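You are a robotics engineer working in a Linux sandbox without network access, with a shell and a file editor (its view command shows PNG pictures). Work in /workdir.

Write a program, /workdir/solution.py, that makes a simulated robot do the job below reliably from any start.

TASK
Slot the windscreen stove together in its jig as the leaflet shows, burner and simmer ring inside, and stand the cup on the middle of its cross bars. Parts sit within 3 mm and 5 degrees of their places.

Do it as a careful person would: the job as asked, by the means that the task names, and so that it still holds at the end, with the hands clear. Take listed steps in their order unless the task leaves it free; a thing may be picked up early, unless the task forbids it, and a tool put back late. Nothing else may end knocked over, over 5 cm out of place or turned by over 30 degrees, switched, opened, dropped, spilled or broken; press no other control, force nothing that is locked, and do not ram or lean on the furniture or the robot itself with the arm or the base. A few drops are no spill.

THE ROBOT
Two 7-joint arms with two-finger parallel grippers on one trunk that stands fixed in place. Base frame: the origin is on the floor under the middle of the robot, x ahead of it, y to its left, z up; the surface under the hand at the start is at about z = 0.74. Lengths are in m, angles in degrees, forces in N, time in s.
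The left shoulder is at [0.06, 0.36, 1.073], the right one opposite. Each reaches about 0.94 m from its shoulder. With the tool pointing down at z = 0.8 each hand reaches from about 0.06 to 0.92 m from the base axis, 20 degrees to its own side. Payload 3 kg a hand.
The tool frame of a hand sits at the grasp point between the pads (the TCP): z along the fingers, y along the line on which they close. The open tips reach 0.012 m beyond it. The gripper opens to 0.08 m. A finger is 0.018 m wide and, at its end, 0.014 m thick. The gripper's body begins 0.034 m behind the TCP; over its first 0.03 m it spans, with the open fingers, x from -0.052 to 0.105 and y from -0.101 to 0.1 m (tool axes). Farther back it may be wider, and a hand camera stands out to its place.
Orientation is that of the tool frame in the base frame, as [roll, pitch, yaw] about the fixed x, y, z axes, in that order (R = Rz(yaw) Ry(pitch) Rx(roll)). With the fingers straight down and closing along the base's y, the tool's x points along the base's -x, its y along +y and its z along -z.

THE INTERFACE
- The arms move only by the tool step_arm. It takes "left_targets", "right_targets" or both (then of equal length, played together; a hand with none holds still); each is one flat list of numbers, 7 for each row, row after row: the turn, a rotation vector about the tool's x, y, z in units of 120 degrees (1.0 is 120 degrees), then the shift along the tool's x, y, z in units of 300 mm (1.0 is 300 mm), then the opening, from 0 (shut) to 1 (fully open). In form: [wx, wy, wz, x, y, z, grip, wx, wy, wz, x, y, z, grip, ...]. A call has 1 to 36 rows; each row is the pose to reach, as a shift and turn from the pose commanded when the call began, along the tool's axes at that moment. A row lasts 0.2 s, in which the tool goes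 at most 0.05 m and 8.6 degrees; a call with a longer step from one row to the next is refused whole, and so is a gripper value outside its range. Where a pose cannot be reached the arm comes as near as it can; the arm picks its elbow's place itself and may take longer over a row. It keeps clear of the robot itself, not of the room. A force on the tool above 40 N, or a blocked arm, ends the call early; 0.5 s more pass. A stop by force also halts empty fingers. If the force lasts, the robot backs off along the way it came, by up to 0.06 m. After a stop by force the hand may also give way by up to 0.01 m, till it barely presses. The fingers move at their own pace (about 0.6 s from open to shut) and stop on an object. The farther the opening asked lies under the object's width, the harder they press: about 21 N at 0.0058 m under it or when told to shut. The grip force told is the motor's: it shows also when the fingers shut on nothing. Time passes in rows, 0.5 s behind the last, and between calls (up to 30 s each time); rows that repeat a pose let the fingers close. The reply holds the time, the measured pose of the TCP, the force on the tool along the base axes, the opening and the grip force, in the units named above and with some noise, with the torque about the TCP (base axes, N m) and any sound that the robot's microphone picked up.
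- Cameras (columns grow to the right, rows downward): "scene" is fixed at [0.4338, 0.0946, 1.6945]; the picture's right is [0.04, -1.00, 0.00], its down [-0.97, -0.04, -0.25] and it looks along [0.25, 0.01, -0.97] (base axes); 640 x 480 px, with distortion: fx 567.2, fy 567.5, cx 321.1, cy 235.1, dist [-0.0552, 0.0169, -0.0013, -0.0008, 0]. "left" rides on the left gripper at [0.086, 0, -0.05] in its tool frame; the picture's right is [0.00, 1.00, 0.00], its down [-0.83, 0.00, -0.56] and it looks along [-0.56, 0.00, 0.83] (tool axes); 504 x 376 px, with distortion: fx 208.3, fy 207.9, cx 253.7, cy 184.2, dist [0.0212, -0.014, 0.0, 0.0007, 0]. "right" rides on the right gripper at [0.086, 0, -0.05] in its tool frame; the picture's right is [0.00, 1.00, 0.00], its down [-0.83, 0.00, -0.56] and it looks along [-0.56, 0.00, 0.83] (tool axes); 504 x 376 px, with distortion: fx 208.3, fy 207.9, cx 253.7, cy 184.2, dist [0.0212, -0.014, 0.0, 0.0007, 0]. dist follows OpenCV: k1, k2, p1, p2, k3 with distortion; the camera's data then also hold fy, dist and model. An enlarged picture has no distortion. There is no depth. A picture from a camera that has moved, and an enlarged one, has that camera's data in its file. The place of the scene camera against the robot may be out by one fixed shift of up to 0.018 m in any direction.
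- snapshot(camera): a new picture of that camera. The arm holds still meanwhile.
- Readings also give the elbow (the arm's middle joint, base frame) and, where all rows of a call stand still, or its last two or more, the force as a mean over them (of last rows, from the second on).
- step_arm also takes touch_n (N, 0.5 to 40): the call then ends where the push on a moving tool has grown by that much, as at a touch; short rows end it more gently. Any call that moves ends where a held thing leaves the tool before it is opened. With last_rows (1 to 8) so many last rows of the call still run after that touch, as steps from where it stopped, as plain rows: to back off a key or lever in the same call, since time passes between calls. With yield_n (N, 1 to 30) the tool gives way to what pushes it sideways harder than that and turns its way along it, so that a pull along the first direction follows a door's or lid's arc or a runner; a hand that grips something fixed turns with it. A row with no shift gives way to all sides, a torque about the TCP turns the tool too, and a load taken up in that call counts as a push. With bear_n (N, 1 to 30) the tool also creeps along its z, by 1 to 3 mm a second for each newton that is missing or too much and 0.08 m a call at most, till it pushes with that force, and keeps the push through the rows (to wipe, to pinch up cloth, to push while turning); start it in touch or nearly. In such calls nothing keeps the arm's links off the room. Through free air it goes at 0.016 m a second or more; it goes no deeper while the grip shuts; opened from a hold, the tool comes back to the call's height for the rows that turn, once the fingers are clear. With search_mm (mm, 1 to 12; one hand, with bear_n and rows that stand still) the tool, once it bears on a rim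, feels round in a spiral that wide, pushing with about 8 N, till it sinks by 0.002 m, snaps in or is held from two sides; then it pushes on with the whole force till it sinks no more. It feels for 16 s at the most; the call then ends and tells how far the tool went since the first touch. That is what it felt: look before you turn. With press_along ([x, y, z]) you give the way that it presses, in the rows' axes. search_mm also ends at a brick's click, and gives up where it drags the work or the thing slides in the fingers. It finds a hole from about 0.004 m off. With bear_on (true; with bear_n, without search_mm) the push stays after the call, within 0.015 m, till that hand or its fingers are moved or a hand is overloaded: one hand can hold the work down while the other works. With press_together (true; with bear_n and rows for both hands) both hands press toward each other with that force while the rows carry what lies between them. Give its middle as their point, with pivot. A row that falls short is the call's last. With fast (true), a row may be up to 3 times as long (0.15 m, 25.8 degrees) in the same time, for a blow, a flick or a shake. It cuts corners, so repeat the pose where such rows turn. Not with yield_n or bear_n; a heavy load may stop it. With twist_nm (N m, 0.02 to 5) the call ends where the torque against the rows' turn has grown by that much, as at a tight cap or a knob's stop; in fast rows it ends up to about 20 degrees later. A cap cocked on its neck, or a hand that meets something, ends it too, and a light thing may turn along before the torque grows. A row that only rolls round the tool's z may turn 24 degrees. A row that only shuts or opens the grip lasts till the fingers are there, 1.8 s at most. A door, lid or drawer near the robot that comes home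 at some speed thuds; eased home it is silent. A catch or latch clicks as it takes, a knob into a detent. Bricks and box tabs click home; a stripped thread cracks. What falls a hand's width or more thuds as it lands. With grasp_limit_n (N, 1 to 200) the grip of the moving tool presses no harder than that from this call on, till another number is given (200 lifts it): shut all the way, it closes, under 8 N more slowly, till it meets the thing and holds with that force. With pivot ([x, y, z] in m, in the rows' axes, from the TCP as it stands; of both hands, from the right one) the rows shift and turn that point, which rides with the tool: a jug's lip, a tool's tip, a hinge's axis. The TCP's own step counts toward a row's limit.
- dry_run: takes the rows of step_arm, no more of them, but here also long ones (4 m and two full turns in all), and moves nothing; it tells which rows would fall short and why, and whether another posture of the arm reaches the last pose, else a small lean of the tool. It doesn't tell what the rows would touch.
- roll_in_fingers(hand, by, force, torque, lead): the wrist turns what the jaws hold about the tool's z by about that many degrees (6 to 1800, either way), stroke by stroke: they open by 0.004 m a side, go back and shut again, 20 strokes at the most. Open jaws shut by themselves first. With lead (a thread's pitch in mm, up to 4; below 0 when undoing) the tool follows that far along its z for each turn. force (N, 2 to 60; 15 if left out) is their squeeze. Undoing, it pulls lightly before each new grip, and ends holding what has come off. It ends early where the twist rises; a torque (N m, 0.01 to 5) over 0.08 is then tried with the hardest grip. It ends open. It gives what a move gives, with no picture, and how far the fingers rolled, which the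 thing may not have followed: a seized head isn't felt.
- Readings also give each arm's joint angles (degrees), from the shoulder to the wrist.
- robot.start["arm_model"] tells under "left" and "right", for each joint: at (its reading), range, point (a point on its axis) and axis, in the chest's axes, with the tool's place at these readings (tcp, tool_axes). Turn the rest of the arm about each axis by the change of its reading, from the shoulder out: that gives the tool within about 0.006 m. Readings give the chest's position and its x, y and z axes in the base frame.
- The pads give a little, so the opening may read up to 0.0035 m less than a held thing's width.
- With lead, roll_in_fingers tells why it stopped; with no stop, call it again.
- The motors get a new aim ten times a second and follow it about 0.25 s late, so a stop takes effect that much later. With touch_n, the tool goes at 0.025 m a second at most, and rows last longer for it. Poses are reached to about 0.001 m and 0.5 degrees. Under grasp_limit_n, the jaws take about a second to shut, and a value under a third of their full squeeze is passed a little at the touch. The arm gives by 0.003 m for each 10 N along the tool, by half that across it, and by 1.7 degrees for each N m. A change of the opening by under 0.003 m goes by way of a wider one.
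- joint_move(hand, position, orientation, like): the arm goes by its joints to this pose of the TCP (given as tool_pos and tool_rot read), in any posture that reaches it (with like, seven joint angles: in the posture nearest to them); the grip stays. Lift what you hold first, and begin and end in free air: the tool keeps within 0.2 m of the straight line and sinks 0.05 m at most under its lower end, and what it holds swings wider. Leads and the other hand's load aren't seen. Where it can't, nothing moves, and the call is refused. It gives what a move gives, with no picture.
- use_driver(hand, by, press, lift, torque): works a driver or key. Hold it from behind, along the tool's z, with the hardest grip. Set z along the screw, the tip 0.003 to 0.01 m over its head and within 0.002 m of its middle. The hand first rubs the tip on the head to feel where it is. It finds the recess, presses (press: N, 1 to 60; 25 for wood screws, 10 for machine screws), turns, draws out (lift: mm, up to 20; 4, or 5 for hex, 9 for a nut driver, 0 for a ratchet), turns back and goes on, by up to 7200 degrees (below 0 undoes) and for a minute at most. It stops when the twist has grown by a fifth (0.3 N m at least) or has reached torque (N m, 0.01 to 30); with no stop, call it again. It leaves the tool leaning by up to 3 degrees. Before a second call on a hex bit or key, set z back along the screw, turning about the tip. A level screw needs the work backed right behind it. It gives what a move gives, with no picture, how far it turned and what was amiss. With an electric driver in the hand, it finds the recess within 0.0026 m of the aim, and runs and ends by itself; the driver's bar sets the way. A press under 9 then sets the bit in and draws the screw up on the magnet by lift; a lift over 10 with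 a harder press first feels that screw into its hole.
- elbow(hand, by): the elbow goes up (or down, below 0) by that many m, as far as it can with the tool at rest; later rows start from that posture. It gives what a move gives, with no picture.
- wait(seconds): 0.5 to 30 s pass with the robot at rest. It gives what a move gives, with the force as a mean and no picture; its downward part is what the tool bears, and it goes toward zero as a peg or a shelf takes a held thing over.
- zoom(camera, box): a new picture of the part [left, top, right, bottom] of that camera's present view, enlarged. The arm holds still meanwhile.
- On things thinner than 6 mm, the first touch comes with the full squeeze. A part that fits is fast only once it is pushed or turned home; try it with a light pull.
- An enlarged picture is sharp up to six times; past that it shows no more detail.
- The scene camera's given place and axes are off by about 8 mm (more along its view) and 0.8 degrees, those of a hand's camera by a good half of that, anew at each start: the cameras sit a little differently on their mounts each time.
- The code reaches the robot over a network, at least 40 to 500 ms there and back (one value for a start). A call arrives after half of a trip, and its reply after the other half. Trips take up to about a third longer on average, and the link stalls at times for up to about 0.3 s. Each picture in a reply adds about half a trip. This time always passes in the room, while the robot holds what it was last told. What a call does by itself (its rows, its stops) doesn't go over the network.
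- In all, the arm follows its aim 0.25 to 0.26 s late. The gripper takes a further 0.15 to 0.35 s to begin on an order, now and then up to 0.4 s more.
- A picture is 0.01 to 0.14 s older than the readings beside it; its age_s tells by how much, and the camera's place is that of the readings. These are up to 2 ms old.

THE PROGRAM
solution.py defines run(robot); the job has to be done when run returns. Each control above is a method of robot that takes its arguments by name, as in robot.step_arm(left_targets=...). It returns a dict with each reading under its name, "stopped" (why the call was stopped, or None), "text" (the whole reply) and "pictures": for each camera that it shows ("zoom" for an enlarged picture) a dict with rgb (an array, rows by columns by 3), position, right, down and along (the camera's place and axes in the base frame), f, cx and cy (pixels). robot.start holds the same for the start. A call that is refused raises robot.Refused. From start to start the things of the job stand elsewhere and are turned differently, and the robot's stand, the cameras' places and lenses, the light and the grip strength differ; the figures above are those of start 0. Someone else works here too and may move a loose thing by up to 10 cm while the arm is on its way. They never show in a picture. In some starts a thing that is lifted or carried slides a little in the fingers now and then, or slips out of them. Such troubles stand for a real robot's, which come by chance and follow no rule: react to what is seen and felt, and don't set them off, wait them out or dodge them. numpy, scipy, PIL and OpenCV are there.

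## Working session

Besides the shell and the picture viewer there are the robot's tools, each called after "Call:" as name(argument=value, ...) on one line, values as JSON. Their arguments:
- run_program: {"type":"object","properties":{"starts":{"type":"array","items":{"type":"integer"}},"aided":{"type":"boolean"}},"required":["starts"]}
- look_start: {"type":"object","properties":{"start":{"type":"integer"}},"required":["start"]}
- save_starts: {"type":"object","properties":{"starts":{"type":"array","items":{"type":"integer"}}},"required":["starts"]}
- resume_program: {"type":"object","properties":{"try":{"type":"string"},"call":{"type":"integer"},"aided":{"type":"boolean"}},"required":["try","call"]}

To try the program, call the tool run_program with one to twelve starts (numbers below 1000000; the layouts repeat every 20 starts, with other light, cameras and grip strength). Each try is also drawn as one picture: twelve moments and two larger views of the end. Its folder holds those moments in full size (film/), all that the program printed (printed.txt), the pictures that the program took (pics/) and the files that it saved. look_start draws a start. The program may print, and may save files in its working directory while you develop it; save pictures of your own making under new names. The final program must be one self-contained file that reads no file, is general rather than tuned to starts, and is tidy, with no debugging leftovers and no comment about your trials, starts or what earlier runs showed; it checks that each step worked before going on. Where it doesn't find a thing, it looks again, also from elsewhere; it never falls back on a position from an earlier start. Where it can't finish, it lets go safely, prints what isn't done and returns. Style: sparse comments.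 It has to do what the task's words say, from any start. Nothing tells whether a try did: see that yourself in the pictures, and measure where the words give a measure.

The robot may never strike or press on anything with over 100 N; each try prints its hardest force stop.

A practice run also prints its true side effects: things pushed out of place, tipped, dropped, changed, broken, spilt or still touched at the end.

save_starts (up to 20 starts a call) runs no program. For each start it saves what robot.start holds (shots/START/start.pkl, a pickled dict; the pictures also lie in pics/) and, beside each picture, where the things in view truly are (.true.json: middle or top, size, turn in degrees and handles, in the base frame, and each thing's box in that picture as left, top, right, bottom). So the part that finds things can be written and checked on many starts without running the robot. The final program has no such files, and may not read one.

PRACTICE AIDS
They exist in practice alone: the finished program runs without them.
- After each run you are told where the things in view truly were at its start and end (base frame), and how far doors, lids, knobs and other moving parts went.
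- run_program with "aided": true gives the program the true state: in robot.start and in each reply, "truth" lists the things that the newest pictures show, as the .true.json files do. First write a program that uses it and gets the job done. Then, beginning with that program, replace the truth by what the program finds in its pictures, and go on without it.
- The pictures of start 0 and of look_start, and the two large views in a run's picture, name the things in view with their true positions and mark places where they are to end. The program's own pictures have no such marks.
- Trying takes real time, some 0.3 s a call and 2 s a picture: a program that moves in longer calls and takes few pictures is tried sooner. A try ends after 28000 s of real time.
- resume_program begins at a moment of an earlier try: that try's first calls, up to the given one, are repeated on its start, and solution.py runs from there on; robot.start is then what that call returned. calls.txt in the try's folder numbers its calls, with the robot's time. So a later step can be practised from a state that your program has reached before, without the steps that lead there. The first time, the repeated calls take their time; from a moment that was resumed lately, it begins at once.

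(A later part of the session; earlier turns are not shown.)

```bash
cd /workdir && cat src/g_job.py shim.py mock.py
```

```text
# ---------------------------------------------------------------- the job

class Job(Bench):

    def choose(self, part, goal, avoid=(), without=()):
        """The best grasp whose poses the arm says it reaches."""
        for grasp in itertools.islice(plan(part, goal, self.arms, self.obstacles(part, *without), avoid), 12):
            take, put = part.pose @ grasp.take, goal @ grasp.put
            if grasp.arm.reaches([lifted(take), take, lifted(take), lifted(put), put]):
                return grasp
        return None

    def holding(self, arm, part):
        return -4 * MM < arm.width - part.width < 2.5 * MM and arm.width > 0.4 * MM

    def pick(self, part, grasp):
        arm, target = grasp.arm, part.pose @ grasp.take
        over = frame(p=part.pose[:3, 2] * (part.depth + 0.02)) @ target
        arm.opening = min(part.width + OPEN_TO_TAKE, FULL_WIDTH)
        arm.travel(lifted(over))
        arm.move(over, step=0.03)
        view = arm.look(part.centre, part.reach)
        fit = Fit([view], part.solids, part.pose, (1, 1, 1, 1.5, 1, 0.3), others=self.screens(part))
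        if fit.score < 0.4:
            raise Trouble(f'the {part.name} is no longer where it was')
        arm.feel(target, 4 * MM)
        arm.settle(target, np.zeros((1, 3)), 1.2 * MM)
        held = inv(arm.pose) @ part.pose
        arm.set_opening(0)
        if not self.holding(arm, part):
            raise Trouble(f'the fingers missed the {part.name}')
        arm.feel(shift(z=0.016) @ target, 4 * MM, force=15)
        return held

    def watch(self, arm, point):
        """Sets the other arm where its camera sees a place from the side."""
        arm.other.travel(viewpoint(point + Z * 0.07, 50 * arm.sign, 32, 0.42), alone=True)

    def both_views(self, part, T):
        """The part from both hands; while the floor plate lies open, the views are lined up on it."""
        views = [arm.look(apply(T, part.middle), part.reach + 0.01) for arm in self.arms]
        if not any(p.placed and isinstance(p, Plate) for p in self.kit):
            others = self.screens(part)[2:] + [(part.solids, T)]
            for view in views:
                fit = Fit([view], FLOOR, self.floor, (0.4, 0.4, 0.4, 0.1, 0.1, 0.1), view.T, others)
                if fit.score > 0.65 and fit.count > 80:
                    view.T = self.floor @ inv(fit.T) @ view.T
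        return views

    def measure(self, arm, part, held):
        """How the part sits in the fingers."""
        if self.holding(arm, part):
            views, fits = self.both_views(part, arm.pose @ held), []
            for spread in (2, 9):
                sigma = (spread, 0.5, spread, 0.7, 1.5 * spread, 0.5)
                fits.append(Fit(views, part.solids, arm.pose @ held, sigma, arm.pose, self.screens(part)))
                if fits[-1].score > 0.65:
                    break
            fit = max(fits, key=lambda f: f.score)
            if fit.score > self.SEEN:
                return inv(arm.pose) @ fit.T
        raise Trouble(f'the {part.name} is not in the fingers as it should be')

    def lower(self, arm, part, held, goal, entry, sinks):
        """Lowers the part by touch, from over `entry` into `goal`. Tells how far it stays above that."""
        sinks /= MM
        heights = np.r_[np.arange(sinks + 3, max(sinks - 5, 4), -1.2), np.arange(sinks - 5, 4, -3.5), np.arange(3, -3, -0.8)]
        arm.play([frame(p=entry * np.clip(h / max(sinks, 1), 0, 1) + Z * h * MM) @ goal @ inv(held) for h in heights],
                 touch_n=6)
        return (arm.pose @ held)[2, 3] - goal[2, 3]

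    def put(self, part, grasp, held, goal, entry=np.zeros(3), sinks=0.0):
        arm = grasp.arm
        goal = goal @ grasp.put @ inv(grasp.take)

        def over(gap):
            return frame(p=entry + Z * (sinks + gap)) @ goal @ inv(held)

        arm.travel(over(0.03), step=0.04)
        self.watch(arm, goal[:3, 3] * [1, 1, 0] + Z * BOARD_Z)
        for _ in range(5):
            held = self.measure(arm, part, held)
            arm.move(over(5 * MM), step=0.01)
            arm.settle(over(5 * MM), apply(held, part.feet), 0.7 * MM)
            if self.lower(arm, part, held, goal, entry, sinks) < 2 * MM:
                break
            arm.move(shift(z=over(0.015)[2, 3] - arm.pose[2, 3]) @ arm.pose, step=8 * MM)
        else:
            raise Trouble(f'the {part.name} does not go in')
        part.pose = arm.pose @ held
        arm.set_opening(part.width + OPEN_TO_LEAVE)
        arm.move(shift(z=0.035) @ arm.aim, step=0.012)
        arm.opening = FULL_WIDTH
        arm.move(lifted(arm.aim))

    def inspect(self, part, goal):
        """Whether a part that was let go sits at its goal."""
        views = self.both_views(part, part.pose)
        sigma = (1.5, 1.5, 1.5, 2.5, 2.5, 0 if isinstance(part, Round) else 1)
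        fit = Fit(views, part.solids, part.pose, sigma, part.pose @ shift(*part.middle), self.screens(part))
        if fit.score < self.SEEN:
            return False
        part.pose = fit.T
        off = np.linalg.norm(part.centre - apply(goal, part.middle))
        return off < 2.5 * MM and between(part.pose[:3, 2], Z) < 4

    def target(self, part):
        """The part's goal, and the shift at which it meets the tops of the parts that take it."""
        goal = self.floor @ part.goal
        tops = [apply(p.pose, Z * p.height) - apply(self.floor @ p.goal, Z * p.height) for p in part.rests_on]
        entry = np.mean(tops, 0) * [1, 1, 0] if tops else np.zeros(3)
        return (frame(p=entry) @ goal, np.zeros(3)) if isinstance(part, Round) else (goal, entry)

    def free_spots(self, part, *busy):
        """Level places on the board for a part, the farthest from everything first."""
        others = np.concatenate([apply(p.pose, p.points[::8]) for p in self.kit if p is not part] + [[P] for P in busy])
        spots = [self.board @ shift(x, y) for x in (-0.095, -0.06) for y in np.arange(-0.21, 0.22, 0.035) if abs(y) > 0.13]
        return sorted(spots, key=lambda T: -np.linalg.norm(others - T[:3, 3], axis=1).min())

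    def set_aside(self, part, *busy):
        self.find(part)
        for spot in self.free_spots(part, *busy)[:4]:
            grasp = self.choose(part, spot)
            if grasp:
                return self.put(part, grasp, self.pick(part, grasp), spot)
        raise Trouble(f'the {part.name} is in the way')

    def build_in(self, part):
        self.find(part)
        goal, entry = self.target(part)
        grasp = self.choose(part, goal)
        if grasp is None or grasp.cost > 6:
            loose = [p for p in self.kit if isinstance(p, Round) and not p.placed and p is not part]
            for other in sorted(loose, key=lambda p: np.linalg.norm(p.centre - part.centre)):
                easier = next(plan(part, goal, self.arms, self.obstacles(part, other)), None)
                if easier and (grasp is None or easier.cost < grasp.cost - 2):
                    self.set_aside(other, part.centre, goal[:3, 3])
                    return self.build_in(part)
        if grasp is None:
            raise Trouble(f'there is no way to take the {part.name}')
        self.put(part, grasp, self.pick(part, grasp), goal, entry, part.sinks)
        if not self.inspect(part, goal):
            raise Trouble(f'the {part.name} does not sit in its place')
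        part.placed = True

    def work(self):
        self.find_board()
        if self.board[1, 3] < 0:
            first, second = self.kit[4:6]
            first.goal, second.goal = second.goal, first.goal
        for part in reversed(self.kit[1:]):
            if isinstance(part, Round):
                self.find(part)
        for part in self.kit:
            for tries_left in (2, 1, 0):
                try:
                    self.build_in(part)
                    break
                except Trouble as trouble:
                    if not tries_left or any(arm.opening == 0 and self.holding(arm, part) for arm in self.arms):
                        raise
                    for arm in self.arms:
                        arm.move(lifted(arm.aim), step=0.02)
                        arm.opening = FULL_WIDTH


def run(robot):
    job = Job(robot)
    try:
        job.work()
        for arm in job.arms:
            arm.go_home()
    except Trouble as trouble:
        print(trouble)


# ================================================================ dev shim
import pickle, time, traceback, sys
np.set_printoptions(precision=2, suppress=True, linewidth=220)
_LOG = open('log.txt', 'w'); _S = dict(n=0, fit=0, job=None, depth=0, t0=time.time())
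def log(*a):
    print(f"[{_S['n']:3d}]" + ' ' * _S['depth'], *a, file=_LOG, flush=True)
def _f(v): return '[' + ' '.join(f'{x:.2f}' for x in v) + ']'
def _rel(T):
    j = _S['job']; B = j.board if j and j.board is not None else np.eye(4)
    return _f(untwist(inv(B) @ T) / MM_DEG)
_call = Link.call
def _call2(self, name, **kw):
    r = _call(self, name, **kw); _S['n'] += 1
    if name == 'step_arm':
        side = 'left' if 'left_targets' in kw else 'right'
        opts = {k: v for k, v in kw.items() if 'targets' not in k}
        if r['stopped'] or (opts and np.linalg.norm(r[side + '_ft_force']) > 2.5) or 'sound' in r['text'] or 'short' in r['text']:
            extra = [l for l in r['text'].split('\n') if not any(l.startswith(p) for p in ('left_', 'right_', 'chest', 't:', 'left joints', 'right joints'))]
            extra = [e.replace('the force on the tool changed by as much as was asked; the commanded pose now lies on the row\'s line, as far along as the tool got', 'touch') for e in extra]
            log(name, side, len(kw[side + '_targets']) // 7, opts, 'F', r[side + '_ft_force'], 'w', r[side + '_width'], 't', r['t'], extra)
    if name == 'dry_run' and 'short' in r['text']: log('dry', r['text'][:250])
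    if 'truth' in r:
        for t in r['truth']:
            if 'tilt' in t and _S['n'] == 1: _S.setdefault('seen', set()).add((t['name'], tuple(t['centre']), t['tilt']))
            if 'tilt' in t and any(k in t['name'] for k in ('burner', 'ring', 'wall', 'bar', 'cup', 'floor')) and _S['n'] > 1:
                key = (t['name'], tuple(t['centre']), t['tilt'])
                if key not in _S.setdefault('seen', set()):
                    _S['seen'].add(key); log('   TRUTH', t['name'], t['centre'], t['tilt'], t['yaw'])
    return r
Link.call = _call2
_fit = Fit.__init__
def _fit2(self, views, solids, start, sigma, about=None, others=()):
    _fit(self, views, solids, start, sigma, about, others)
    if sys._getframe(1).f_code.co_name == 'both_views': return
    _S['fit'] += 1; k = _S['fit']; who = sys._getframe(1).f_code.co_qualname.split('.')[1 if '.' in sys._getframe(1).f_code.co_qualname else 0]
    ims = []; per = []
    for v in views:
        im = cv2.resize(v.rgb[..., ::-1], None, fx=1.5, fy=1.5, interpolation=cv2.INTER_CUBIC)
        im = (255 * (im / 255.) ** 0.75).astype(np.uint8)
        for view, uv, normal, J, W in self.linearise():
            if view is v:
                G = v.profiles(uv, normal, 4)
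                pk = G[:, 1:-1] * (G[:, 1:-1] >= G[:, :-2]) * (G[:, 1:-1] > G[:, 2:])
                good = pk[:, 5:10].max(1) > self.FAINT; per.append(f'{(good * W).sum() / max(W.sum(), 1e-9):.2f}/{len(W)}')
                for p, g in zip(uv, good):
                    cv2.circle(im, tuple(np.round((p * 1.5 + .25) * 16).astype(int)), 14, (0, 255, 0) if g else (0, 0, 255), -1, cv2.LINE_AA, 4)
        cv2.putText(im, f'{k} {who} {self.score:.2f}', (3, 16), 0, 0.6, (0, 255, 255), 2); ims.append(im)
    cv2.imwrite(f'f{k:03d}.jpg', np.hstack(ims), [cv2.IMWRITE_JPEG_QUALITY, 85])
    vs = [dict(rgb=v.rgb, T=v.T, f=v.f, c=v.c, dist=v.dist, tool=getattr(v, 'tool', None), side=getattr(getattr(v, 'arm', None), 'side', None),
               hands=[([(b.lo, b.hi) for b in s], T) for s, T in v.hands]) for v in views]
    j = _S['job']
    pickle.dump(dict(views=vs, start=start, sigma=sigma, about=about, T=self.T, who=who, board=j.board, floor=j.floor,
                     part=next((i for i, p in enumerate(j.kit) if p.solids is solids), None), poses=[p.pose for p in j.kit]), open(f'f{k:03d}.pkl', 'wb'))
    if who not in ('calibrate', 'both_views') or (who == 'calibrate' and self.score < 0.65):
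        log(f'fit{k} {who} {self.score:.2f}', *per, 'd', _f(self.x * self.sigma / MM_DEG), 'at', _rel(self.T))
Fit.__init__ = _fit2
def _wrap(cls, name, show=None, enter=True):
    f = getattr(cls, name)
    def g(self, *a, **k):
        if enter: log(name, *[x.name for x in a if isinstance(x, Part)], 't', self.link.readings['t'], 'real', round(time.time() - _S['t0']))
        _S['depth'] += enter
        try: r = f(self, *a, **k)
        except Trouble as e:
            if not hasattr(e, 'told'): e.told = 1; log('TROUBLE', e)
            raise
        finally: _S['depth'] -= enter
        if show: log(name, '->', show(self, r, *a))
        return r
    setattr(cls, name, g)
for _n in SHIM_STEPS if 'SHIM_STEPS' in globals() else ('build_in', 'set_aside', 'recover', 'hand_over', 'right_up', 'check'):
    if hasattr(Job, _n): _wrap(Job, _n)
_wrap(Job, 'calibrate', lambda s, r: (r, _f(untwist(s.board) / MM_DEG), *[_f(untwist(inv(inv(frame(Rot.from_euler('xyz', s.link.robot.start[a.side + '_tool_rot'], degrees=True).as_matrix(), s.link.robot.start[a.side + '_tool_pos'])) @ a.lens.T) @ a.mount) / MM_DEG) for a in s.arms]), False)
_wrap(Job, 'choose', lambda s, g, p, goal, *a: g and f"{g.arm.side} h{g.arm.coordinates(p.pose @ g.take)[0][5]:.0f}/{g.arm.coordinates(goal @ g.put)[0][5]:.0f} pitch {between(-Z, g.take[:3, 2]):.0f} tip {_f((apply(g.take, [0, 0, TIP]) - Z * p.height) / MM)} cost {g.cost:.1f}", False)
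_wrap(Job, 'lower', lambda s, r, arm, part, held, goal, *a: f'gap {r / MM:.2f} off {_f(untwist(inv(goal) @ arm.pose @ held) / MM_DEG)}', False)
_holding = Job.holding
def _holding2(self, arm, part):
    r = _holding(self, arm, part)
    if not r: log('not holding', arm.width / MM)
    return r
Job.holding = _holding2
_settle = Arm.settle
def _settle2(self, target, *a, **k):
    n = _S['n']; _settle(self, target, *a, **k)
    log('settle', _S['n'] - n, _f(untwist(inv(target) @ self.pose) / MM_DEG))
Arm.settle = _settle2
_init = Job.__init__
def _init2(self, robot):
    _S['job'] = self; _init(self, robot)
Job.__init__ = _init2
_run = run
def run(robot):
    try: _run(robot)
    except Exception: log(traceback.format_exc()); print(traceback.format_exc()[-600:])
    j = _S['job']; log('END real', round(time.time() - _S['t0']), 'sim', j.link.readings['t'], [p.name for p in j.kit if not p.placed])
"""Kinematic stand-in for flow tests: python3 mock.py START [event=call ...]"""
import sys, core, time
from core import *
from t13 import setup, load
EV = dict(a.split('=') for a in sys.argv[2:])
class Refused(Exception): pass
class Mock:
    Refused = Refused
    def __init__(s, i):
        s.start = load(f'shots/{i}/start.pkl'); arms, s.board, s.kit = setup(i)
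        s.T = {a.side: a.pose for a in arms}; s.w = {a.side: .08 for a in arms}; s.held = {}; s.t = 0; s.n = 0; s.pics = 0; s.grabs = 0
        s.rng = np.random.default_rng(0)
    def reply(s, stopped=None):
        s.n += 1; r = dict(stopped=stopped, text='', t=s.t)
        for h, T in s.T.items():
            r.update({h + '_tool_pos': T[:3, 3] + s.rng.normal(size=3) * 2e-4, h + '_tool_rot': Rot.from_matrix(T[:3, :3]).as_euler('xyz', degrees=True), h + '_width': s.w[h], h + '_ft_force': [0, 0, 0], h + '_gripper_force': 0})
        return r
    def dry_run(s, **k): return dict(text='every row is in reach')
    def wait(s, seconds): return s.reply()
    def step_arm(s, touch_n=None, **k):
        key = next(x for x in k if 'targets' in x); h = key.split('_')[0]; rows = np.array(k[key]).reshape(-1, 7); T0 = last = s.T[h]
        assert 1 <= len(rows) <= 36
        for r in rows:
            T = T0 @ twist(np.r_[r[3:6] * .3, r[:3] * np.radians(120)]); d, a = apart(last, T); last = T
            assert d <= .0501 and a <= 8.61 and 0 <= r[6] <= 1, (d, a, r[6])
            s.t += max(.2, d / .025 if touch_n else 0); s.T[h] = T
            if h in s.held:
                p, rel, w = s.held[h]; p.pose = T @ rel
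                if r[6] * .08 > w: del s.held[h]; s.w[h] = r[6] * .08; p.pose = shift(z=max(0, (s.board @ p.goal)[2, 3] - p.pose[2, 3]) * (np.linalg.norm((p.pose - s.board @ p.goal)[:2, 3]) < .004)) @ p.pose
                elif EV.get('drop') == str(s.grabs) and T[2, 3] > .92 and len(rows) > 4 and r is not rows[0]:
                    del s.held[h]; s.w[h] = 0; EV.pop('drop'); xy = eval(EV.get('at', '(-.09,.15)'))
                    R = turn(Z, float(EV.get('yaw', 30))) @ turn(X, float(EV.get('roll', 90 if isinstance(p, Plate) else 0))) @ shift(*-p.middle)
                    z = 0 if abs(xy[0]) < .14 and abs(xy[1]) < .26 else -.012
                    p.pose = s.board @ shift(*xy, z - apply(R, p.points)[:, 2].min()) @ R
                    return s.reply('the held thing left the tool')
            else:
                s.w[h] = r[6] * .08
                if r[6] == 0:
                    for p in s.kit:
                        line = apply(inv(p.pose) @ T, [[0, y, z] for y in np.arange(-.04, .04, .0005) for z in (0, .006, .0115)])
                        hit = (np.min([q.distance(line) for q in p.solids], 0) < 4e-4).reshape(-1, 3).any(1)
                        if hit.any():
                            w = (np.ptp(np.nonzero(hit)[0]) - 1) * .0005; s.held[h] = (p, inv(T) @ p.pose, w); s.w[h] = w; s.grabs += 1
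        s.t += .6
        return s.reply()
    def snapshot(s, camera): s.pics += 1; return dict(pictures={camera: dict(s.start['pictures'][camera])})
    def zoom(s, camera, box):
        s.pics += 1; assert 0 <= box[0] < box[2] <= 504 and 0 <= box[1] < box[3] <= 376, box
        p = dict(s.start['pictures'][camera]); k = 504 / (box[2] - box[0])
        p.update(f=p['f'] * k, fy=p['f'] * k, cx=(p['cx'] - box[0]) * k, cy=(p['cy'] - box[1]) * k, dist=None); return dict(pictures={'zoom': p})
robot = Mock(int(sys.argv[1])); J = []
class FakeFit:
    def __init__(s, views, solids, start, sigma, about=None, others=()):
        s.views = views; s.count = 0; k = next((i for i, p in enumerate(J[0].kit) if p.solids is solids), None); s.covariance = np.eye(6) * 1e-8
        true = robot.board if k is None else robot.kit[k].pose; mid = np.zeros(3) if k is None else robot.kit[k].middle
        if k is not None:
            n = 2 if isinstance(robot.kit[k], Plate) else 360
            true = min((true @ turn(Z, 360 / n * i) for i in range(n)), key=lambda T: apart(T, start)[1])
        ok = np.linalg.norm(apply(true, mid) - apply(start, mid)) < 3.5 * MM * max(sigma[:3]) and apart(true, start)[1] < 3 * max(sigma[3:]) + .5
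        ok = ok and any(v.within(v.project(apply(true, mid))) for v in views)
        s.T, s.score = (true, .8) if ok else (start, .1)
core.Fit = FakeFit; core.paint_match = lambda *a, **k: 1.0
def sightings(self, part, view):
    p = robot.kit[self.kit.index(part)]
    return [(0, self.rests(part, p.centre)[0])] if view.within(view.project(p.centre)) else []
core.Bench.sightings = sightings
init = Job.__init__
def init2(self, r): J.append(self); init(self, r)
Job.__init__ = init2
ti = Trouble.__init__
Trouble.__init__ = lambda self, *a: (print('   trouble:', *a), ti(self, *a))[1]
if __name__ == '__main__':
    t0 = time.time(); core.run(robot)
    print('calls', robot.n, 'pics', robot.pics, 'sim', round(robot.t), 'real', round(time.time() - t0), 'off', [round(float(np.linalg.norm(p.centre - apply(robot.board @ q.goal, p.middle))) / MM, 1) for p, q in zip(robot.kit, J[0].kit)])
```

Call:
run_program(starts=[0,1,2,7,9,11,12,14,15,16,18,19], aided=true)

```text
start 0: the program ran to its end; ended at 98 s after 57 calls; force stops 0; side effects: none; picture: runs/015_start0/film.png
truly, at the start (base frame, m): blue jet burner middle [0.785, 0.365, 0.762], turned 92.0 degrees; brass simmer ring middle [0.408, 0.247, 0.746], turned 87.0 degrees; silver side wall middle [0.755, 0.211, 0.784], turned 0.0 degrees; silver side wall middle [0.755, 0.261, 0.784], turned 0.0 degrees; black end wall middle [0.755, 0.309, 0.784], turned 0.0 degrees; black end wall middle [0.755, -0.031, 0.784], turned 0.0 degrees; brass cross bar middle [0.755, -0.08, 0.764], turned 0.0 degrees; red cross bar middle [0.755, -0.13, 0.764], turned 0.0 degrees; orange banded cup middle [0.524, 0.012, 0.777], turned -103.0 degrees; red lead middle [0.634, 0.51, 0.743]; stove floor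 plate middle [0.695, 0.09, 0.76], turned -90.0 degrees; slot stove project board middle [0.695, 0.09, 0.752], turned -90.0 degrees; red plug middle [0.752, 0.48, 0.746], turned -90.0 degrees; red plug middle [0.752, 0.54, 0.746], turned -90.0 degrees
truly, at the end (base frame, m): blue jet burner middle [0.785, 0.365, 0.762], turned 92.0 degrees; brass simmer ring middle [0.408, 0.247, 0.746], turned 87.0 degrees; silver side wall middle [0.755, 0.211, 0.784], turned 0.0 degrees; silver side wall middle [0.755, 0.261, 0.784], turned 0.0 degrees; black end wall middle [0.755, 0.309, 0.784], turned 0.0 degrees; black end wall middle [0.755, -0.031, 0.784], turned 0.0 degrees; brass cross bar middle [0.755, -0.08, 0.764], turned 0.0 degrees; red cross bar middle [0.755, -0.13, 0.764], turned 0.0 degrees; orange banded cup middle [0.524, 0.012, 0.777], turned -103.0 degrees; stove floor plate middle [0.695, 0.09, 0.76], turned -90.0 degrees; slot stove project board middle [0.695, 0.09, 0.752], turned -90.0 degrees; red lead middle [0.634, 0.51, 0.743]
the simmer ring was not found

start 1: the program ran to its end; ended at 178 s after 113 calls; force stops 0; side effects: ss side1 is still touched; picture: runs/015_start1/film.png
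truly, at the start (base frame, m): blue jet burner middle [0.582, 0.108, 0.761], turned 180.0 degrees; brass simmer ring middle [0.768, 0.362, 0.754], turned -55.0 degrees; silver side wall middle [0.805, 0.211, 0.784], turned 0.0 degrees; silver side wall middle [0.805, 0.261, 0.784], turned 0.0 degrees; black end wall middle [0.805, 0.309, 0.784], turned 0.0 degrees; black end wall middle [0.805, -0.031, 0.784], turned 0.0 degrees; brass cross bar middle [0.805, -0.08, 0.764], turned 0.0 degrees; red cross bar middle [0.805, -0.13, 0.764], turned 0.0 degrees; orange banded cup middle [0.77, -0.194, 0.777], turned -31.0 degrees; stove floor plate middle [0.745, 0.09, 0.76], turned -90.0 degrees; slot stove project board middle [0.745, 0.09, 0.752], turned -90.0 degrees; red lead middle [0.684, 0.51, 0.743]; red plug middle [0.802, 0.48, 0.746], turned -90.0 degrees; red plug middle [0.802, 0.54, 0.746], turned -90.0 degrees
truly, at the end (base frame, m): blue jet burner middle [0.745, 0.09, 0.77], turned 135.0 degrees; brass simmer ring middle [0.745, 0.089, 0.781], turned -26.0 degrees; silver side wall middle [0.746, 0.045, 0.787], turned 0.0 degrees; silver side wall middle [0.745, 0.139, 0.83], turned 0.0 degrees; black end wall middle [0.805, 0.309, 0.784], turned 0.0 degrees; black end wall middle [0.805, -0.031, 0.784], turned 0.0 degrees; brass cross bar middle [0.805, -0.08, 0.764], turned 0.0 degrees; red cross bar middle [0.805, -0.13, 0.764], turned 0.0 degrees; orange banded cup middle [0.77, -0.194, 0.777], turned -31.0 degrees; stove floor plate middle [0.745, 0.09, 0.76], turned -90.0 degrees; slot stove project board middle [0.745, 0.09, 0.752], turned -90.0 degrees; windscreen stove leaflet middle [1.011, 0.052, 0.873], turned -90.0 degrees; red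 plug middle [0.802, 0.48, 0.746], turned -90.0 degrees; red lead middle [0.684, 0.51, 0.743]; red plug middle [0.802, 0.54, 0.746], turned -90.0 degrees; tin of split pins middle [1.095, 0.4, 0.766], turned -104.0 degrees
the right arm stopped: it fell short

start 2: the program ran to its end; ended at 97 s after 51 calls; force stops 0; side effects: none; picture: runs/015_start2/film.png
truly, at the start (base frame, m): blue jet burner middle [0.851, -0.027, 0.762], turned -84.0 degrees; brass simmer ring middle [0.546, 0.065, 0.755], turned -1.0 degrees; silver side wall middle [0.755, 0.161, 0.784], turned 0.0 degrees; silver side wall middle [0.755, 0.211, 0.784], turned 0.0 degrees; black end wall middle [0.755, 0.259, 0.784], turned 0.0 degrees; black end wall middle [0.755, -0.081, 0.784], turned 0.0 degrees; brass cross bar middle [0.755, -0.13, 0.764], turned 0.0 degrees; red cross bar middle [0.755, -0.18, 0.764], turned 0.0 degrees; orange banded cup middle [0.744, -0.242, 0.778], turned 24.0 degrees; red lead middle [0.634, 0.46, 0.743]; red plug middle [0.752, 0.43, 0.746], turned -90.0 degrees; red plug middle [0.752, 0.49, 0.746], turned -90.0 degrees; stove floor plate middle [0.695, 0.04, 0.76], turned -90.0 degrees; slot stove project board middle [0.695, 0.04, 0.752], turned -90.0 degrees; grey lead middle [0.634, 0.6, 0.742]; grey plug middle [0.751, 0.57, 0.745], turned -90.0 degrees
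truly, at the end (base frame, m): blue jet burner middle [0.694, 0.039, 0.77], turned -159.0 degrees; brass simmer ring middle [0.546, 0.065, 0.755], turned -1.0 degrees; silver side wall middle [0.755, 0.161, 0.784], turned 0.0 degrees; silver side wall middle [0.755, 0.211, 0.784], turned 0.0 degrees; black end wall middle [0.755, 0.259, 0.784], turned 0.0 degrees; black end wall middle [0.755, -0.081, 0.784], turned 0.0 degrees; brass cross bar middle [0.755, -0.13, 0.764], turned 0.0 degrees; red cross bar middle [0.755, -0.18, 0.764], turned 0.0 degrees; orange banded cup middle [0.744, -0.242, 0.778], turned 24.0 degrees; stove floor plate middle [0.695, 0.04, 0.76], turned -90.0 degrees; slot stove project board middle [0.695, 0.04, 0.752], turned -90.0 degrees; windscreen stove leaflet middle [0.98, 0.04, 0.873], turned -90.0 degrees; red lead middle [0.634, 0.46, 0.743]; red plug middle [0.752, 0.43, 0.746], turned -90.0 degrees; red plug middle [0.752, 0.49, 0.746], turned -90.0 degrees
the right arm stopped: it fell short

start 7: the program ran to its end; ended at 204 s after 114 calls; force stops 0; side effects: ss side1 is still touched; picture: runs/015_start7/film.png
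truly, at the start (base frame, m): blue jet burner middle [0.728, 0.352, 0.755], turned 66.0 degrees; brass simmer ring middle [0.451, -0.012, 0.746], turned -54.0 degrees; silver side wall middle [0.705, 0.161, 0.784], turned 0.0 degrees; silver side wall middle [0.705, 0.211, 0.784], turned 0.0 degrees; black end wall middle [0.705, 0.259, 0.784], turned 0.0 degrees; black end wall middle [0.705, -0.081, 0.784], turned 0.0 degrees; brass cross bar middle [0.705, -0.13, 0.764], turned 0.0 degrees; red cross bar middle [0.705, -0.18, 0.764], turned 0.0 degrees; orange banded cup middle [0.472, 0.143, 0.776], turned 58.0 degrees; red lead middle [0.584, 0.46, 0.743]; red plug middle [0.702, 0.43, 0.746], turned -90.0 degrees; stove floor plate middle [0.645, 0.04, 0.76], turned -90.0 degrees; slot stove project board middle [0.645, 0.04, 0.752], turned -90.0 degrees; red plug middle [0.702, 0.49, 0.746], turned -90.0 degrees; grey lead middle [0.584, 0.6, 0.742]; windscreen stove leaflet middle [0.913, -0.004, 0.873], turned -90.0 degrees
truly, at the end (base frame, m): blue jet burner middle [0.645, 0.039, 0.77], turned 82.0 degrees; brass simmer ring middle [0.645, 0.039, 0.781], turned -25.0 degrees; silver side wall middle [0.645, -0.006, 0.787], turned 0.0 degrees; silver side wall middle [0.645, 0.086, 0.804], turned 0.0 degrees; black end wall middle [0.705, 0.259, 0.784], turned 0.0 degrees; black end wall middle [0.705, -0.081, 0.784], turned 0.0 degrees; brass cross bar middle [0.705, -0.13, 0.764], turned 0.0 degrees; red cross bar middle [0.705, -0.18, 0.764], turned 0.0 degrees; orange banded cup middle [0.472, 0.143, 0.776], turned 58.0 degrees; stove floor plate middle [0.645, 0.04, 0.76], turned -90.0 degrees; slot stove project board middle [0.645, 0.04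, 0.752], turned -90.0 degrees; windscreen stove leaflet middle [0.913, -0.004, 0.873], turned -90.0 degrees; red plug middle [0.702, 0.43, 0.746], turned -90.0 degrees; red lead middle [0.584, 0.46, 0.743]; red plug middle [0.702, 0.49, 0.746], turned -90.0 degrees; tin of split pins middle [0.995, 0.35, 0.766], turned -104.0 degrees
the second side wall is not in the fingers as it should be

start 9: the program ran to its end; ended at 272 s after 157 calls; force stops 0; side effects: none; picture: runs/015_start9/film.png
truly, at the start (base frame, m): blue jet burner middle [0.775, 0.012, 0.767], turned -89.0 degrees; brass simmer ring middle [0.576, 0.413, 0.748], turned 129.0 degrees; silver side wall middle [0.705, 0.161, 0.784], turned 0.0 degrees; silver side wall middle [0.705, 0.211, 0.784], turned 0.0 degrees; black end wall middle [0.705, 0.259, 0.784], turned 0.0 degrees; black end wall middle [0.705, -0.081, 0.784], turned 0.0 degrees; brass cross bar middle [0.705, -0.13, 0.764], turned 0.0 degrees; red cross bar middle [0.705, -0.18, 0.764], turned 0.0 degrees; orange banded cup middle [0.475, -0.008, 0.771], turned 49.0 degrees; red plug middle [0.702, 0.43, 0.746], turned -90.0 degrees; red lead middle [0.584, 0.46, 0.743]; stove floor plate middle [0.645, 0.04, 0.76], turned -90.0 degrees; slot stove project board middle [0.645, 0.04, 0.752], turned -90.0 degrees; red plug middle [0.702, 0.49, 0.746], turned -90.0 degrees; windscreen stove leaflet middle [0.921, 0.062, 0.873], turned -89.0 degrees; grey plug middle [0.701, 0.57, 0.745], turned -90.0 degrees
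truly, at the end (base frame, m): blue jet burner middle [0.646, 0.04, 0.77], turned -59.0 degrees; brass simmer ring middle [0.646, 0.04, 0.781], turned 144.0 degrees; silver side wall middle [0.645, -0.005, 0.787], turned 0.0 degrees; silver side wall middle [0.645, 0.087, 0.787], turned 0.0 degrees; black end wall middle [0.694, 0.307, 0.751], turned -5.0 degrees; black end wall middle [0.705, -0.081, 0.784], turned 0.0 degrees; brass cross bar middle [0.705, -0.13, 0.764], turned 0.0 degrees; red cross bar middle [0.705, -0.18, 0.764], turned 0.0 degrees; orange banded cup middle [0.475, -0.008, 0.771], turned 49.0 degrees; red plug middle [0.702, 0.43, 0.746], turned -90.0 degrees; red lead middle [0.584, 0.46, 0.743]; stove floor plate middle [0.645, 0.041, 0.76], turned -90.0 degrees; slot stove project board middle [0.645, 0.04, 0.752], turned -90.0 degrees; red plug middle [0.702, 0.49, 0.746], turned -90.0 degrees; grey plug middle [0.701, 0.57, 0.745], turned -90.0 degrees; windscreen stove leaflet middle [0.921, 0.062, 0.873], turned -89.0 degrees
the first end wall was not found

start 11: the program ran to its end; ended at 509 s after 258 calls; force stops 0; side effects: none; picture: runs/015_start11/film.png
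truly, at the start (base frame, m): blue jet burner middle [0.79, 0.264, 0.763], turned 82.0 degrees; brass simmer ring middle [0.648, 0.269, 0.753], turned -19.0 degrees; silver side wall middle [0.755, 0.111, 0.784], turned 0.0 degrees; silver side wall middle [0.755, 0.161, 0.784], turned 0.0 degrees; black end wall middle [0.755, 0.209, 0.784], turned 0.0 degrees; black end wall middle [0.755, -0.131, 0.784], turned 0.0 degrees; brass cross bar middle [0.755, -0.18, 0.764], turned 0.0 degrees; red cross bar middle [0.755, -0.23, 0.764], turned 0.0 degrees; orange banded cup middle [0.633, 0.104, 0.783], turned 20.0 degrees; stove floor plate middle [0.695, -0.01, 0.76], turned -90.0 degrees; slot stove project board middle [0.695, -0.01, 0.752], turned -90.0 degrees; red lead middle [0.634, 0.41, 0.743]; red plug middle [0.752, 0.38, 0.746], turned -90.0 degrees; grey lead middle [0.634, 0.55, 0.742]
truly, at the end (base frame, m): blue jet burner middle [0.695, -0.01, 0.77], turned 53.0 degrees; brass simmer ring middle [0.695, -0.01, 0.781], turned -41.0 degrees; silver side wall middle [0.695, -0.055, 0.787], turned 0.0 degrees; silver side wall middle [0.695, 0.037, 0.787], turned 0.0 degrees; black end wall middle [0.649, -0.01, 0.787], turned -90.0 degrees; black end wall middle [0.741, -0.009, 0.787], turned 90.0 degrees; brass cross bar middle [0.695, -0.009, 0.819], turned 90.0 degrees; red cross bar middle [0.695, -0.009, 0.819], turned 0.0 degrees; orange banded cup middle [0.697, -0.009, 0.862], turned 50.0 degrees; red lead middle [0.634, 0.41, 0.743]; grey lead middle [0.634, 0.55, 0.742]

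start 12: the program ran to its end; ended at 486 s after 247 calls; force stops 0; side effects: none; picture: runs/015_start12/film.png
truly, at the start (base frame, m): blue jet burner middle [0.526, 0.277, 0.767], turned -6.0 degrees; brass simmer ring middle [0.53, 0.016, 0.758], turned 92.0 degrees; silver side wall middle [0.705, 0.211, 0.784], turned 0.0 degrees; silver side wall middle [0.705, 0.261, 0.784], turned 0.0 degrees; black end wall middle [0.705, 0.309, 0.784], turned 0.0 degrees; black end wall middle [0.705, -0.031, 0.784], turned 0.0 degrees; brass cross bar middle [0.705, -0.08, 0.764], turned 0.0 degrees; red cross bar middle [0.705, -0.13, 0.764], turned 0.0 degrees; orange banded cup middle [0.65, -0.196, 0.777], turned -27.0 degrees; stove floor plate middle [0.645, 0.09, 0.76], turned -90.0 degrees; slot stove project board middle [0.645, 0.09, 0.752], turned -90.0 degrees; red lead middle [0.584, 0.51, 0.743]; red plug middle [0.702, 0.48, 0.746], turned -90.0 degrees
truly, at the end (base frame, m): blue jet burner middle [0.644, 0.09, 0.77], turned 109.0 degrees; brass simmer ring middle [0.644, 0.091, 0.781], turned 152.0 degrees; silver side wall middle [0.644, 0.044, 0.787], turned 0.0 degrees; silver side wall middle [0.644, 0.136, 0.787], turned 0.0 degrees; black end wall middle [0.691, 0.09, 0.787], turned -90.0 degrees; black end wall middle [0.599, 0.09, 0.787], turned 90.0 degrees; brass cross bar middle [0.645, 0.09, 0.819], turned 90.0 degrees; red cross bar middle [0.645, 0.09, 0.819], turned -180.0 degrees; orange banded cup middle [0.644, 0.09, 0.862], turned -28.0 degrees; red lead middle [0.584, 0.51, 0.743]; grey lead middle [0.584, 0.65, 0.742]

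start 14: the program ran to its end; ended at 500 s after 245 calls; force stops 0; side effects: none; picture: runs/015_start14/film.png
truly, at the start (base frame, m): blue jet burner middle [0.567, 0.062, 0.755], turned 54.0 degrees; brass simmer ring middle [0.667, 0.052, 0.758], turned -95.0 degrees; silver side wall middle [0.805, 0.061, 0.784], turned 0.0 degrees; silver side wall middle [0.805, 0.111, 0.784], turned 0.0 degrees; black end wall middle [0.805, 0.159, 0.784], turned 0.0 degrees; black end wall middle [0.805, -0.181, 0.784], turned 0.0 degrees; brass cross bar middle [0.805, -0.23, 0.764], turned 0.0 degrees; red cross bar middle [0.805, -0.28, 0.764], turned 0.0 degrees; orange banded cup middle [0.686, -0.22, 0.783], turned 126.0 degrees; red lead middle [0.684, 0.36, 0.743]; stove floor plate middle [0.745, -0.06, 0.76], turned -90.0 degrees; slot stove project board middle [0.745, -0.06, 0.752], turned -90.0 degrees; red plug middle [0.802, 0.33, 0.746], turned -90.0 degrees; grey lead middle [0.684, 0.5, 0.742]; red plug middle [0.802, 0.39, 0.746], turned -90.0 degrees
truly, at the end (base frame, m): blue jet burner middle [0.745, -0.06, 0.77], turned 68.0 degrees; brass simmer ring middle [0.745, -0.059, 0.781], turned -171.0 degrees; silver side wall middle [0.746, -0.106, 0.787], turned 0.0 degrees; silver side wall middle [0.746, -0.014, 0.787], turned 0.0 degrees; black end wall middle [0.699, -0.06, 0.787], turned -90.0 degrees; black end wall middle [0.791, -0.059, 0.787], turned 90.0 degrees; brass cross bar middle [0.746, -0.059, 0.819], turned 90.0 degrees; red cross bar middle [0.746, -0.06, 0.819], turned 0.0 degrees; orange banded cup middle [0.745, -0.059, 0.862], turned 96.0 degrees

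start 15: the program ran to its end; ended at 406 s after 240 calls; force stops 0; side effects: none; picture: runs/015_start15/film.png
truly, at the start (base frame, m): blue jet burner middle [0.696, 0.241, 0.755], turned -19.0 degrees; brass simmer ring middle [0.613, 0.076, 0.758], turned 151.0 degrees; silver side wall middle [0.805, 0.061, 0.784], turned 0.0 degrees; silver side wall middle [0.805, 0.111, 0.784], turned 0.0 degrees; black end wall middle [0.805, 0.159, 0.784], turned 0.0 degrees; black end wall middle [0.805, -0.181, 0.784], turned 0.0 degrees; brass cross bar middle [0.805, -0.23, 0.764], turned 0.0 degrees; red cross bar middle [0.805, -0.28, 0.764], turned 0.0 degrees; orange banded cup middle [0.699, -0.198, 0.783], turned -172.0 degrees; stove floor plate middle [0.745, -0.06, 0.76], turned -90.0 degrees; slot stove project board middle [0.745, -0.06, 0.752], turned -90.0 degrees; red lead middle [0.684, 0.36, 0.743]; red plug middle [0.802, 0.33, 0.746], turned -90.0 degrees; grey lead middle [0.684, 0.5, 0.742]; red plug middle [0.802, 0.39, 0.746], turned -90.0 degrees
truly, at the end (base frame, m): blue jet burner middle [0.746, -0.06, 0.77], turned -4.0 degrees; brass simmer ring middle [0.746, -0.061, 0.781], turned 106.0 degrees; silver side wall middle [0.745, -0.106, 0.787], turned 0.0 degrees; silver side wall middle [0.746, -0.014, 0.787], turned 0.0 degrees; black end wall middle [0.699, -0.06, 0.787], turned -90.0 degrees; black end wall middle [0.791, -0.06, 0.787], turned 90.0 degrees; brass cross bar middle [0.746, -0.06, 0.819], turned 90.0 degrees; red cross bar middle [0.746, -0.059, 0.819], turned 0.0 degrees; orange banded cup middle [0.745, -0.059, 0.862], turned 158.0 degrees

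start 16: the program ran to its end; ended at 534 s after 242 calls; force stops 0; side effects: none; picture: runs/015_start16/film.png
truly, at the start (base frame, m): blue jet burner middle [0.611, -0.045, 0.767], turned -167.0 degrees; brass simmer ring middle [0.623, 0.275, 0.752], turned 23.0 degrees; silver side wall middle [0.805, 0.111, 0.784], turned 0.0 degrees; silver side wall middle [0.805, 0.161, 0.784], turned 0.0 degrees; black end wall middle [0.805, 0.209, 0.784], turned 0.0 degrees; black end wall middle [0.805, -0.131, 0.784], turned 0.0 degrees; brass cross bar middle [0.805, -0.18, 0.764], turned 0.0 degrees; red cross bar middle [0.805, -0.23, 0.764], turned 0.0 degrees; orange banded cup middle [0.852, 0.02, 0.783], turned -93.0 degrees; red lead middle [0.684, 0.41, 0.743]; stove floor plate middle [0.745, -0.01, 0.76], turned -90.0 degrees; slot stove project board middle [0.745, -0.01, 0.752], turned -90.0 degrees; red plug middle [0.802, 0.38, 0.746], turned -90.0 degrees
truly, at the end (base frame, m): blue jet burner middle [0.745, -0.011, 0.77], turned -167.0 degrees; brass simmer ring middle [0.745, -0.01, 0.781], turned 69.0 degrees; silver side wall middle [0.745, -0.057, 0.787], turned 0.0 degrees; silver side wall middle [0.745, 0.035, 0.787], turned 0.0 degrees; black end wall middle [0.699, -0.011, 0.787], turned -90.0 degrees; black end wall middle [0.791, -0.01, 0.787], turned 90.0 degrees; brass cross bar middle [0.745, -0.011, 0.819], turned 90.0 degrees; red cross bar middle [0.745, -0.011, 0.819], turned 0.0 degrees; orange banded cup middle [0.745, -0.01, 0.862], turned -109.0 degrees

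start 18: the program ran to its end; ended at 652 s after 356 calls; force stops 0; side effects: none; picture: runs/015_start18/film.png
truly, at the start (base frame, m): blue jet burner middle [0.637, -0.061, 0.767], turned 156.0 degrees; brass simmer ring middle [0.873, -0.026, 0.758], turned 101.0 degrees; silver side wall middle [0.805, 0.111, 0.784], turned 0.0 degrees; silver side wall middle [0.805, 0.161, 0.784], turned 0.0 degrees; black end wall middle [0.805, 0.209, 0.784], turned 0.0 degrees; black end wall middle [0.805, -0.131, 0.784], turned 0.0 degrees; brass cross bar middle [0.805, -0.18, 0.764], turned 0.0 degrees; red cross bar middle [0.805, -0.23, 0.764], turned 0.0 degrees; orange banded cup middle [0.677, -0.232, 0.783], turned 34.0 degrees; stove floor plate middle [0.745, -0.01, 0.76], turned -90.0 degrees; slot stove project board middle [0.745, -0.01, 0.752], turned -90.0 degrees; grey lead middle [0.684, 0.55, 0.742]
truly, at the end (base frame, m): blue jet burner middle [0.745, -0.01, 0.77], turned 171.0 degrees; brass simmer ring middle [0.745, -0.011, 0.781], turned 138.0 degrees; silver side wall middle [0.745, -0.056, 0.787], turned 0.0 degrees; silver side wall middle [0.745, 0.036, 0.787], turned 0.0 degrees; black end wall middle [0.699, -0.01, 0.787], turned -90.0 degrees; black end wall middle [0.791, -0.01, 0.787], turned 90.0 degrees; brass cross bar middle [0.745, -0.01, 0.819], turned 90.0 degrees; red cross bar middle [0.746, -0.01, 0.819], turned 0.0 degrees; orange banded cup middle [0.745, -0.01, 0.862], turned 94.0 degrees

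start 19: the program ran to its end; ended at 432 s after 243 calls; force stops 0; side effects: none; picture: runs/015_start19/film.png
truly, at the start (base frame, m): blue jet burner middle [0.798, 0.022, 0.767], turned -103.0 degrees; brass simmer ring middle [0.412, 0.195, 0.746], turned -21.0 degrees; silver side wall middle [0.755, 0.211, 0.784], turned 0.0 degrees; silver side wall middle [0.755, 0.261, 0.784], turned 0.0 degrees; black end wall middle [0.755, 0.309, 0.784], turned 0.0 degrees; black end wall middle [0.755, -0.031, 0.784], turned 0.0 degrees; brass cross bar middle [0.755, -0.08, 0.764], turned 0.0 degrees; red cross bar middle [0.755, -0.13, 0.764], turned 0.0 degrees; orange banded cup middle [0.568, -0.034, 0.783], turned 140.0 degrees; stove floor plate middle [0.695, 0.09, 0.76], turned -90.0 degrees; slot stove project board middle [0.695, 0.09, 0.752], turned -90.0 degrees; red lead middle [0.634, 0.51, 0.743]; red plug middle [0.752, 0.48, 0.746], turned -90.0 degrees
truly, at the end (base frame, m): blue jet burner middle [0.695, 0.09, 0.77], turned -89.0 degrees; brass simmer ring middle [0.695, 0.09, 0.781], turned -6.0 degrees; silver side wall middle [0.695, 0.044, 0.787], turned 0.0 degrees; silver side wall middle [0.695, 0.136, 0.787], turned 0.0 degrees; black end wall middle [0.741, 0.091, 0.787], turned -90.0 degrees; black end wall middle [0.648, 0.091, 0.787], turned 90.0 degrees; brass cross bar middle [0.695, 0.091, 0.819], turned 90.0 degrees; red cross bar middle [0.695, 0.091, 0.819], turned 0.0 degrees; orange banded cup middle [0.696, 0.09, 0.862], turned 170.0 degrees; red lead middle [0.634, 0.51, 0.743]
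```

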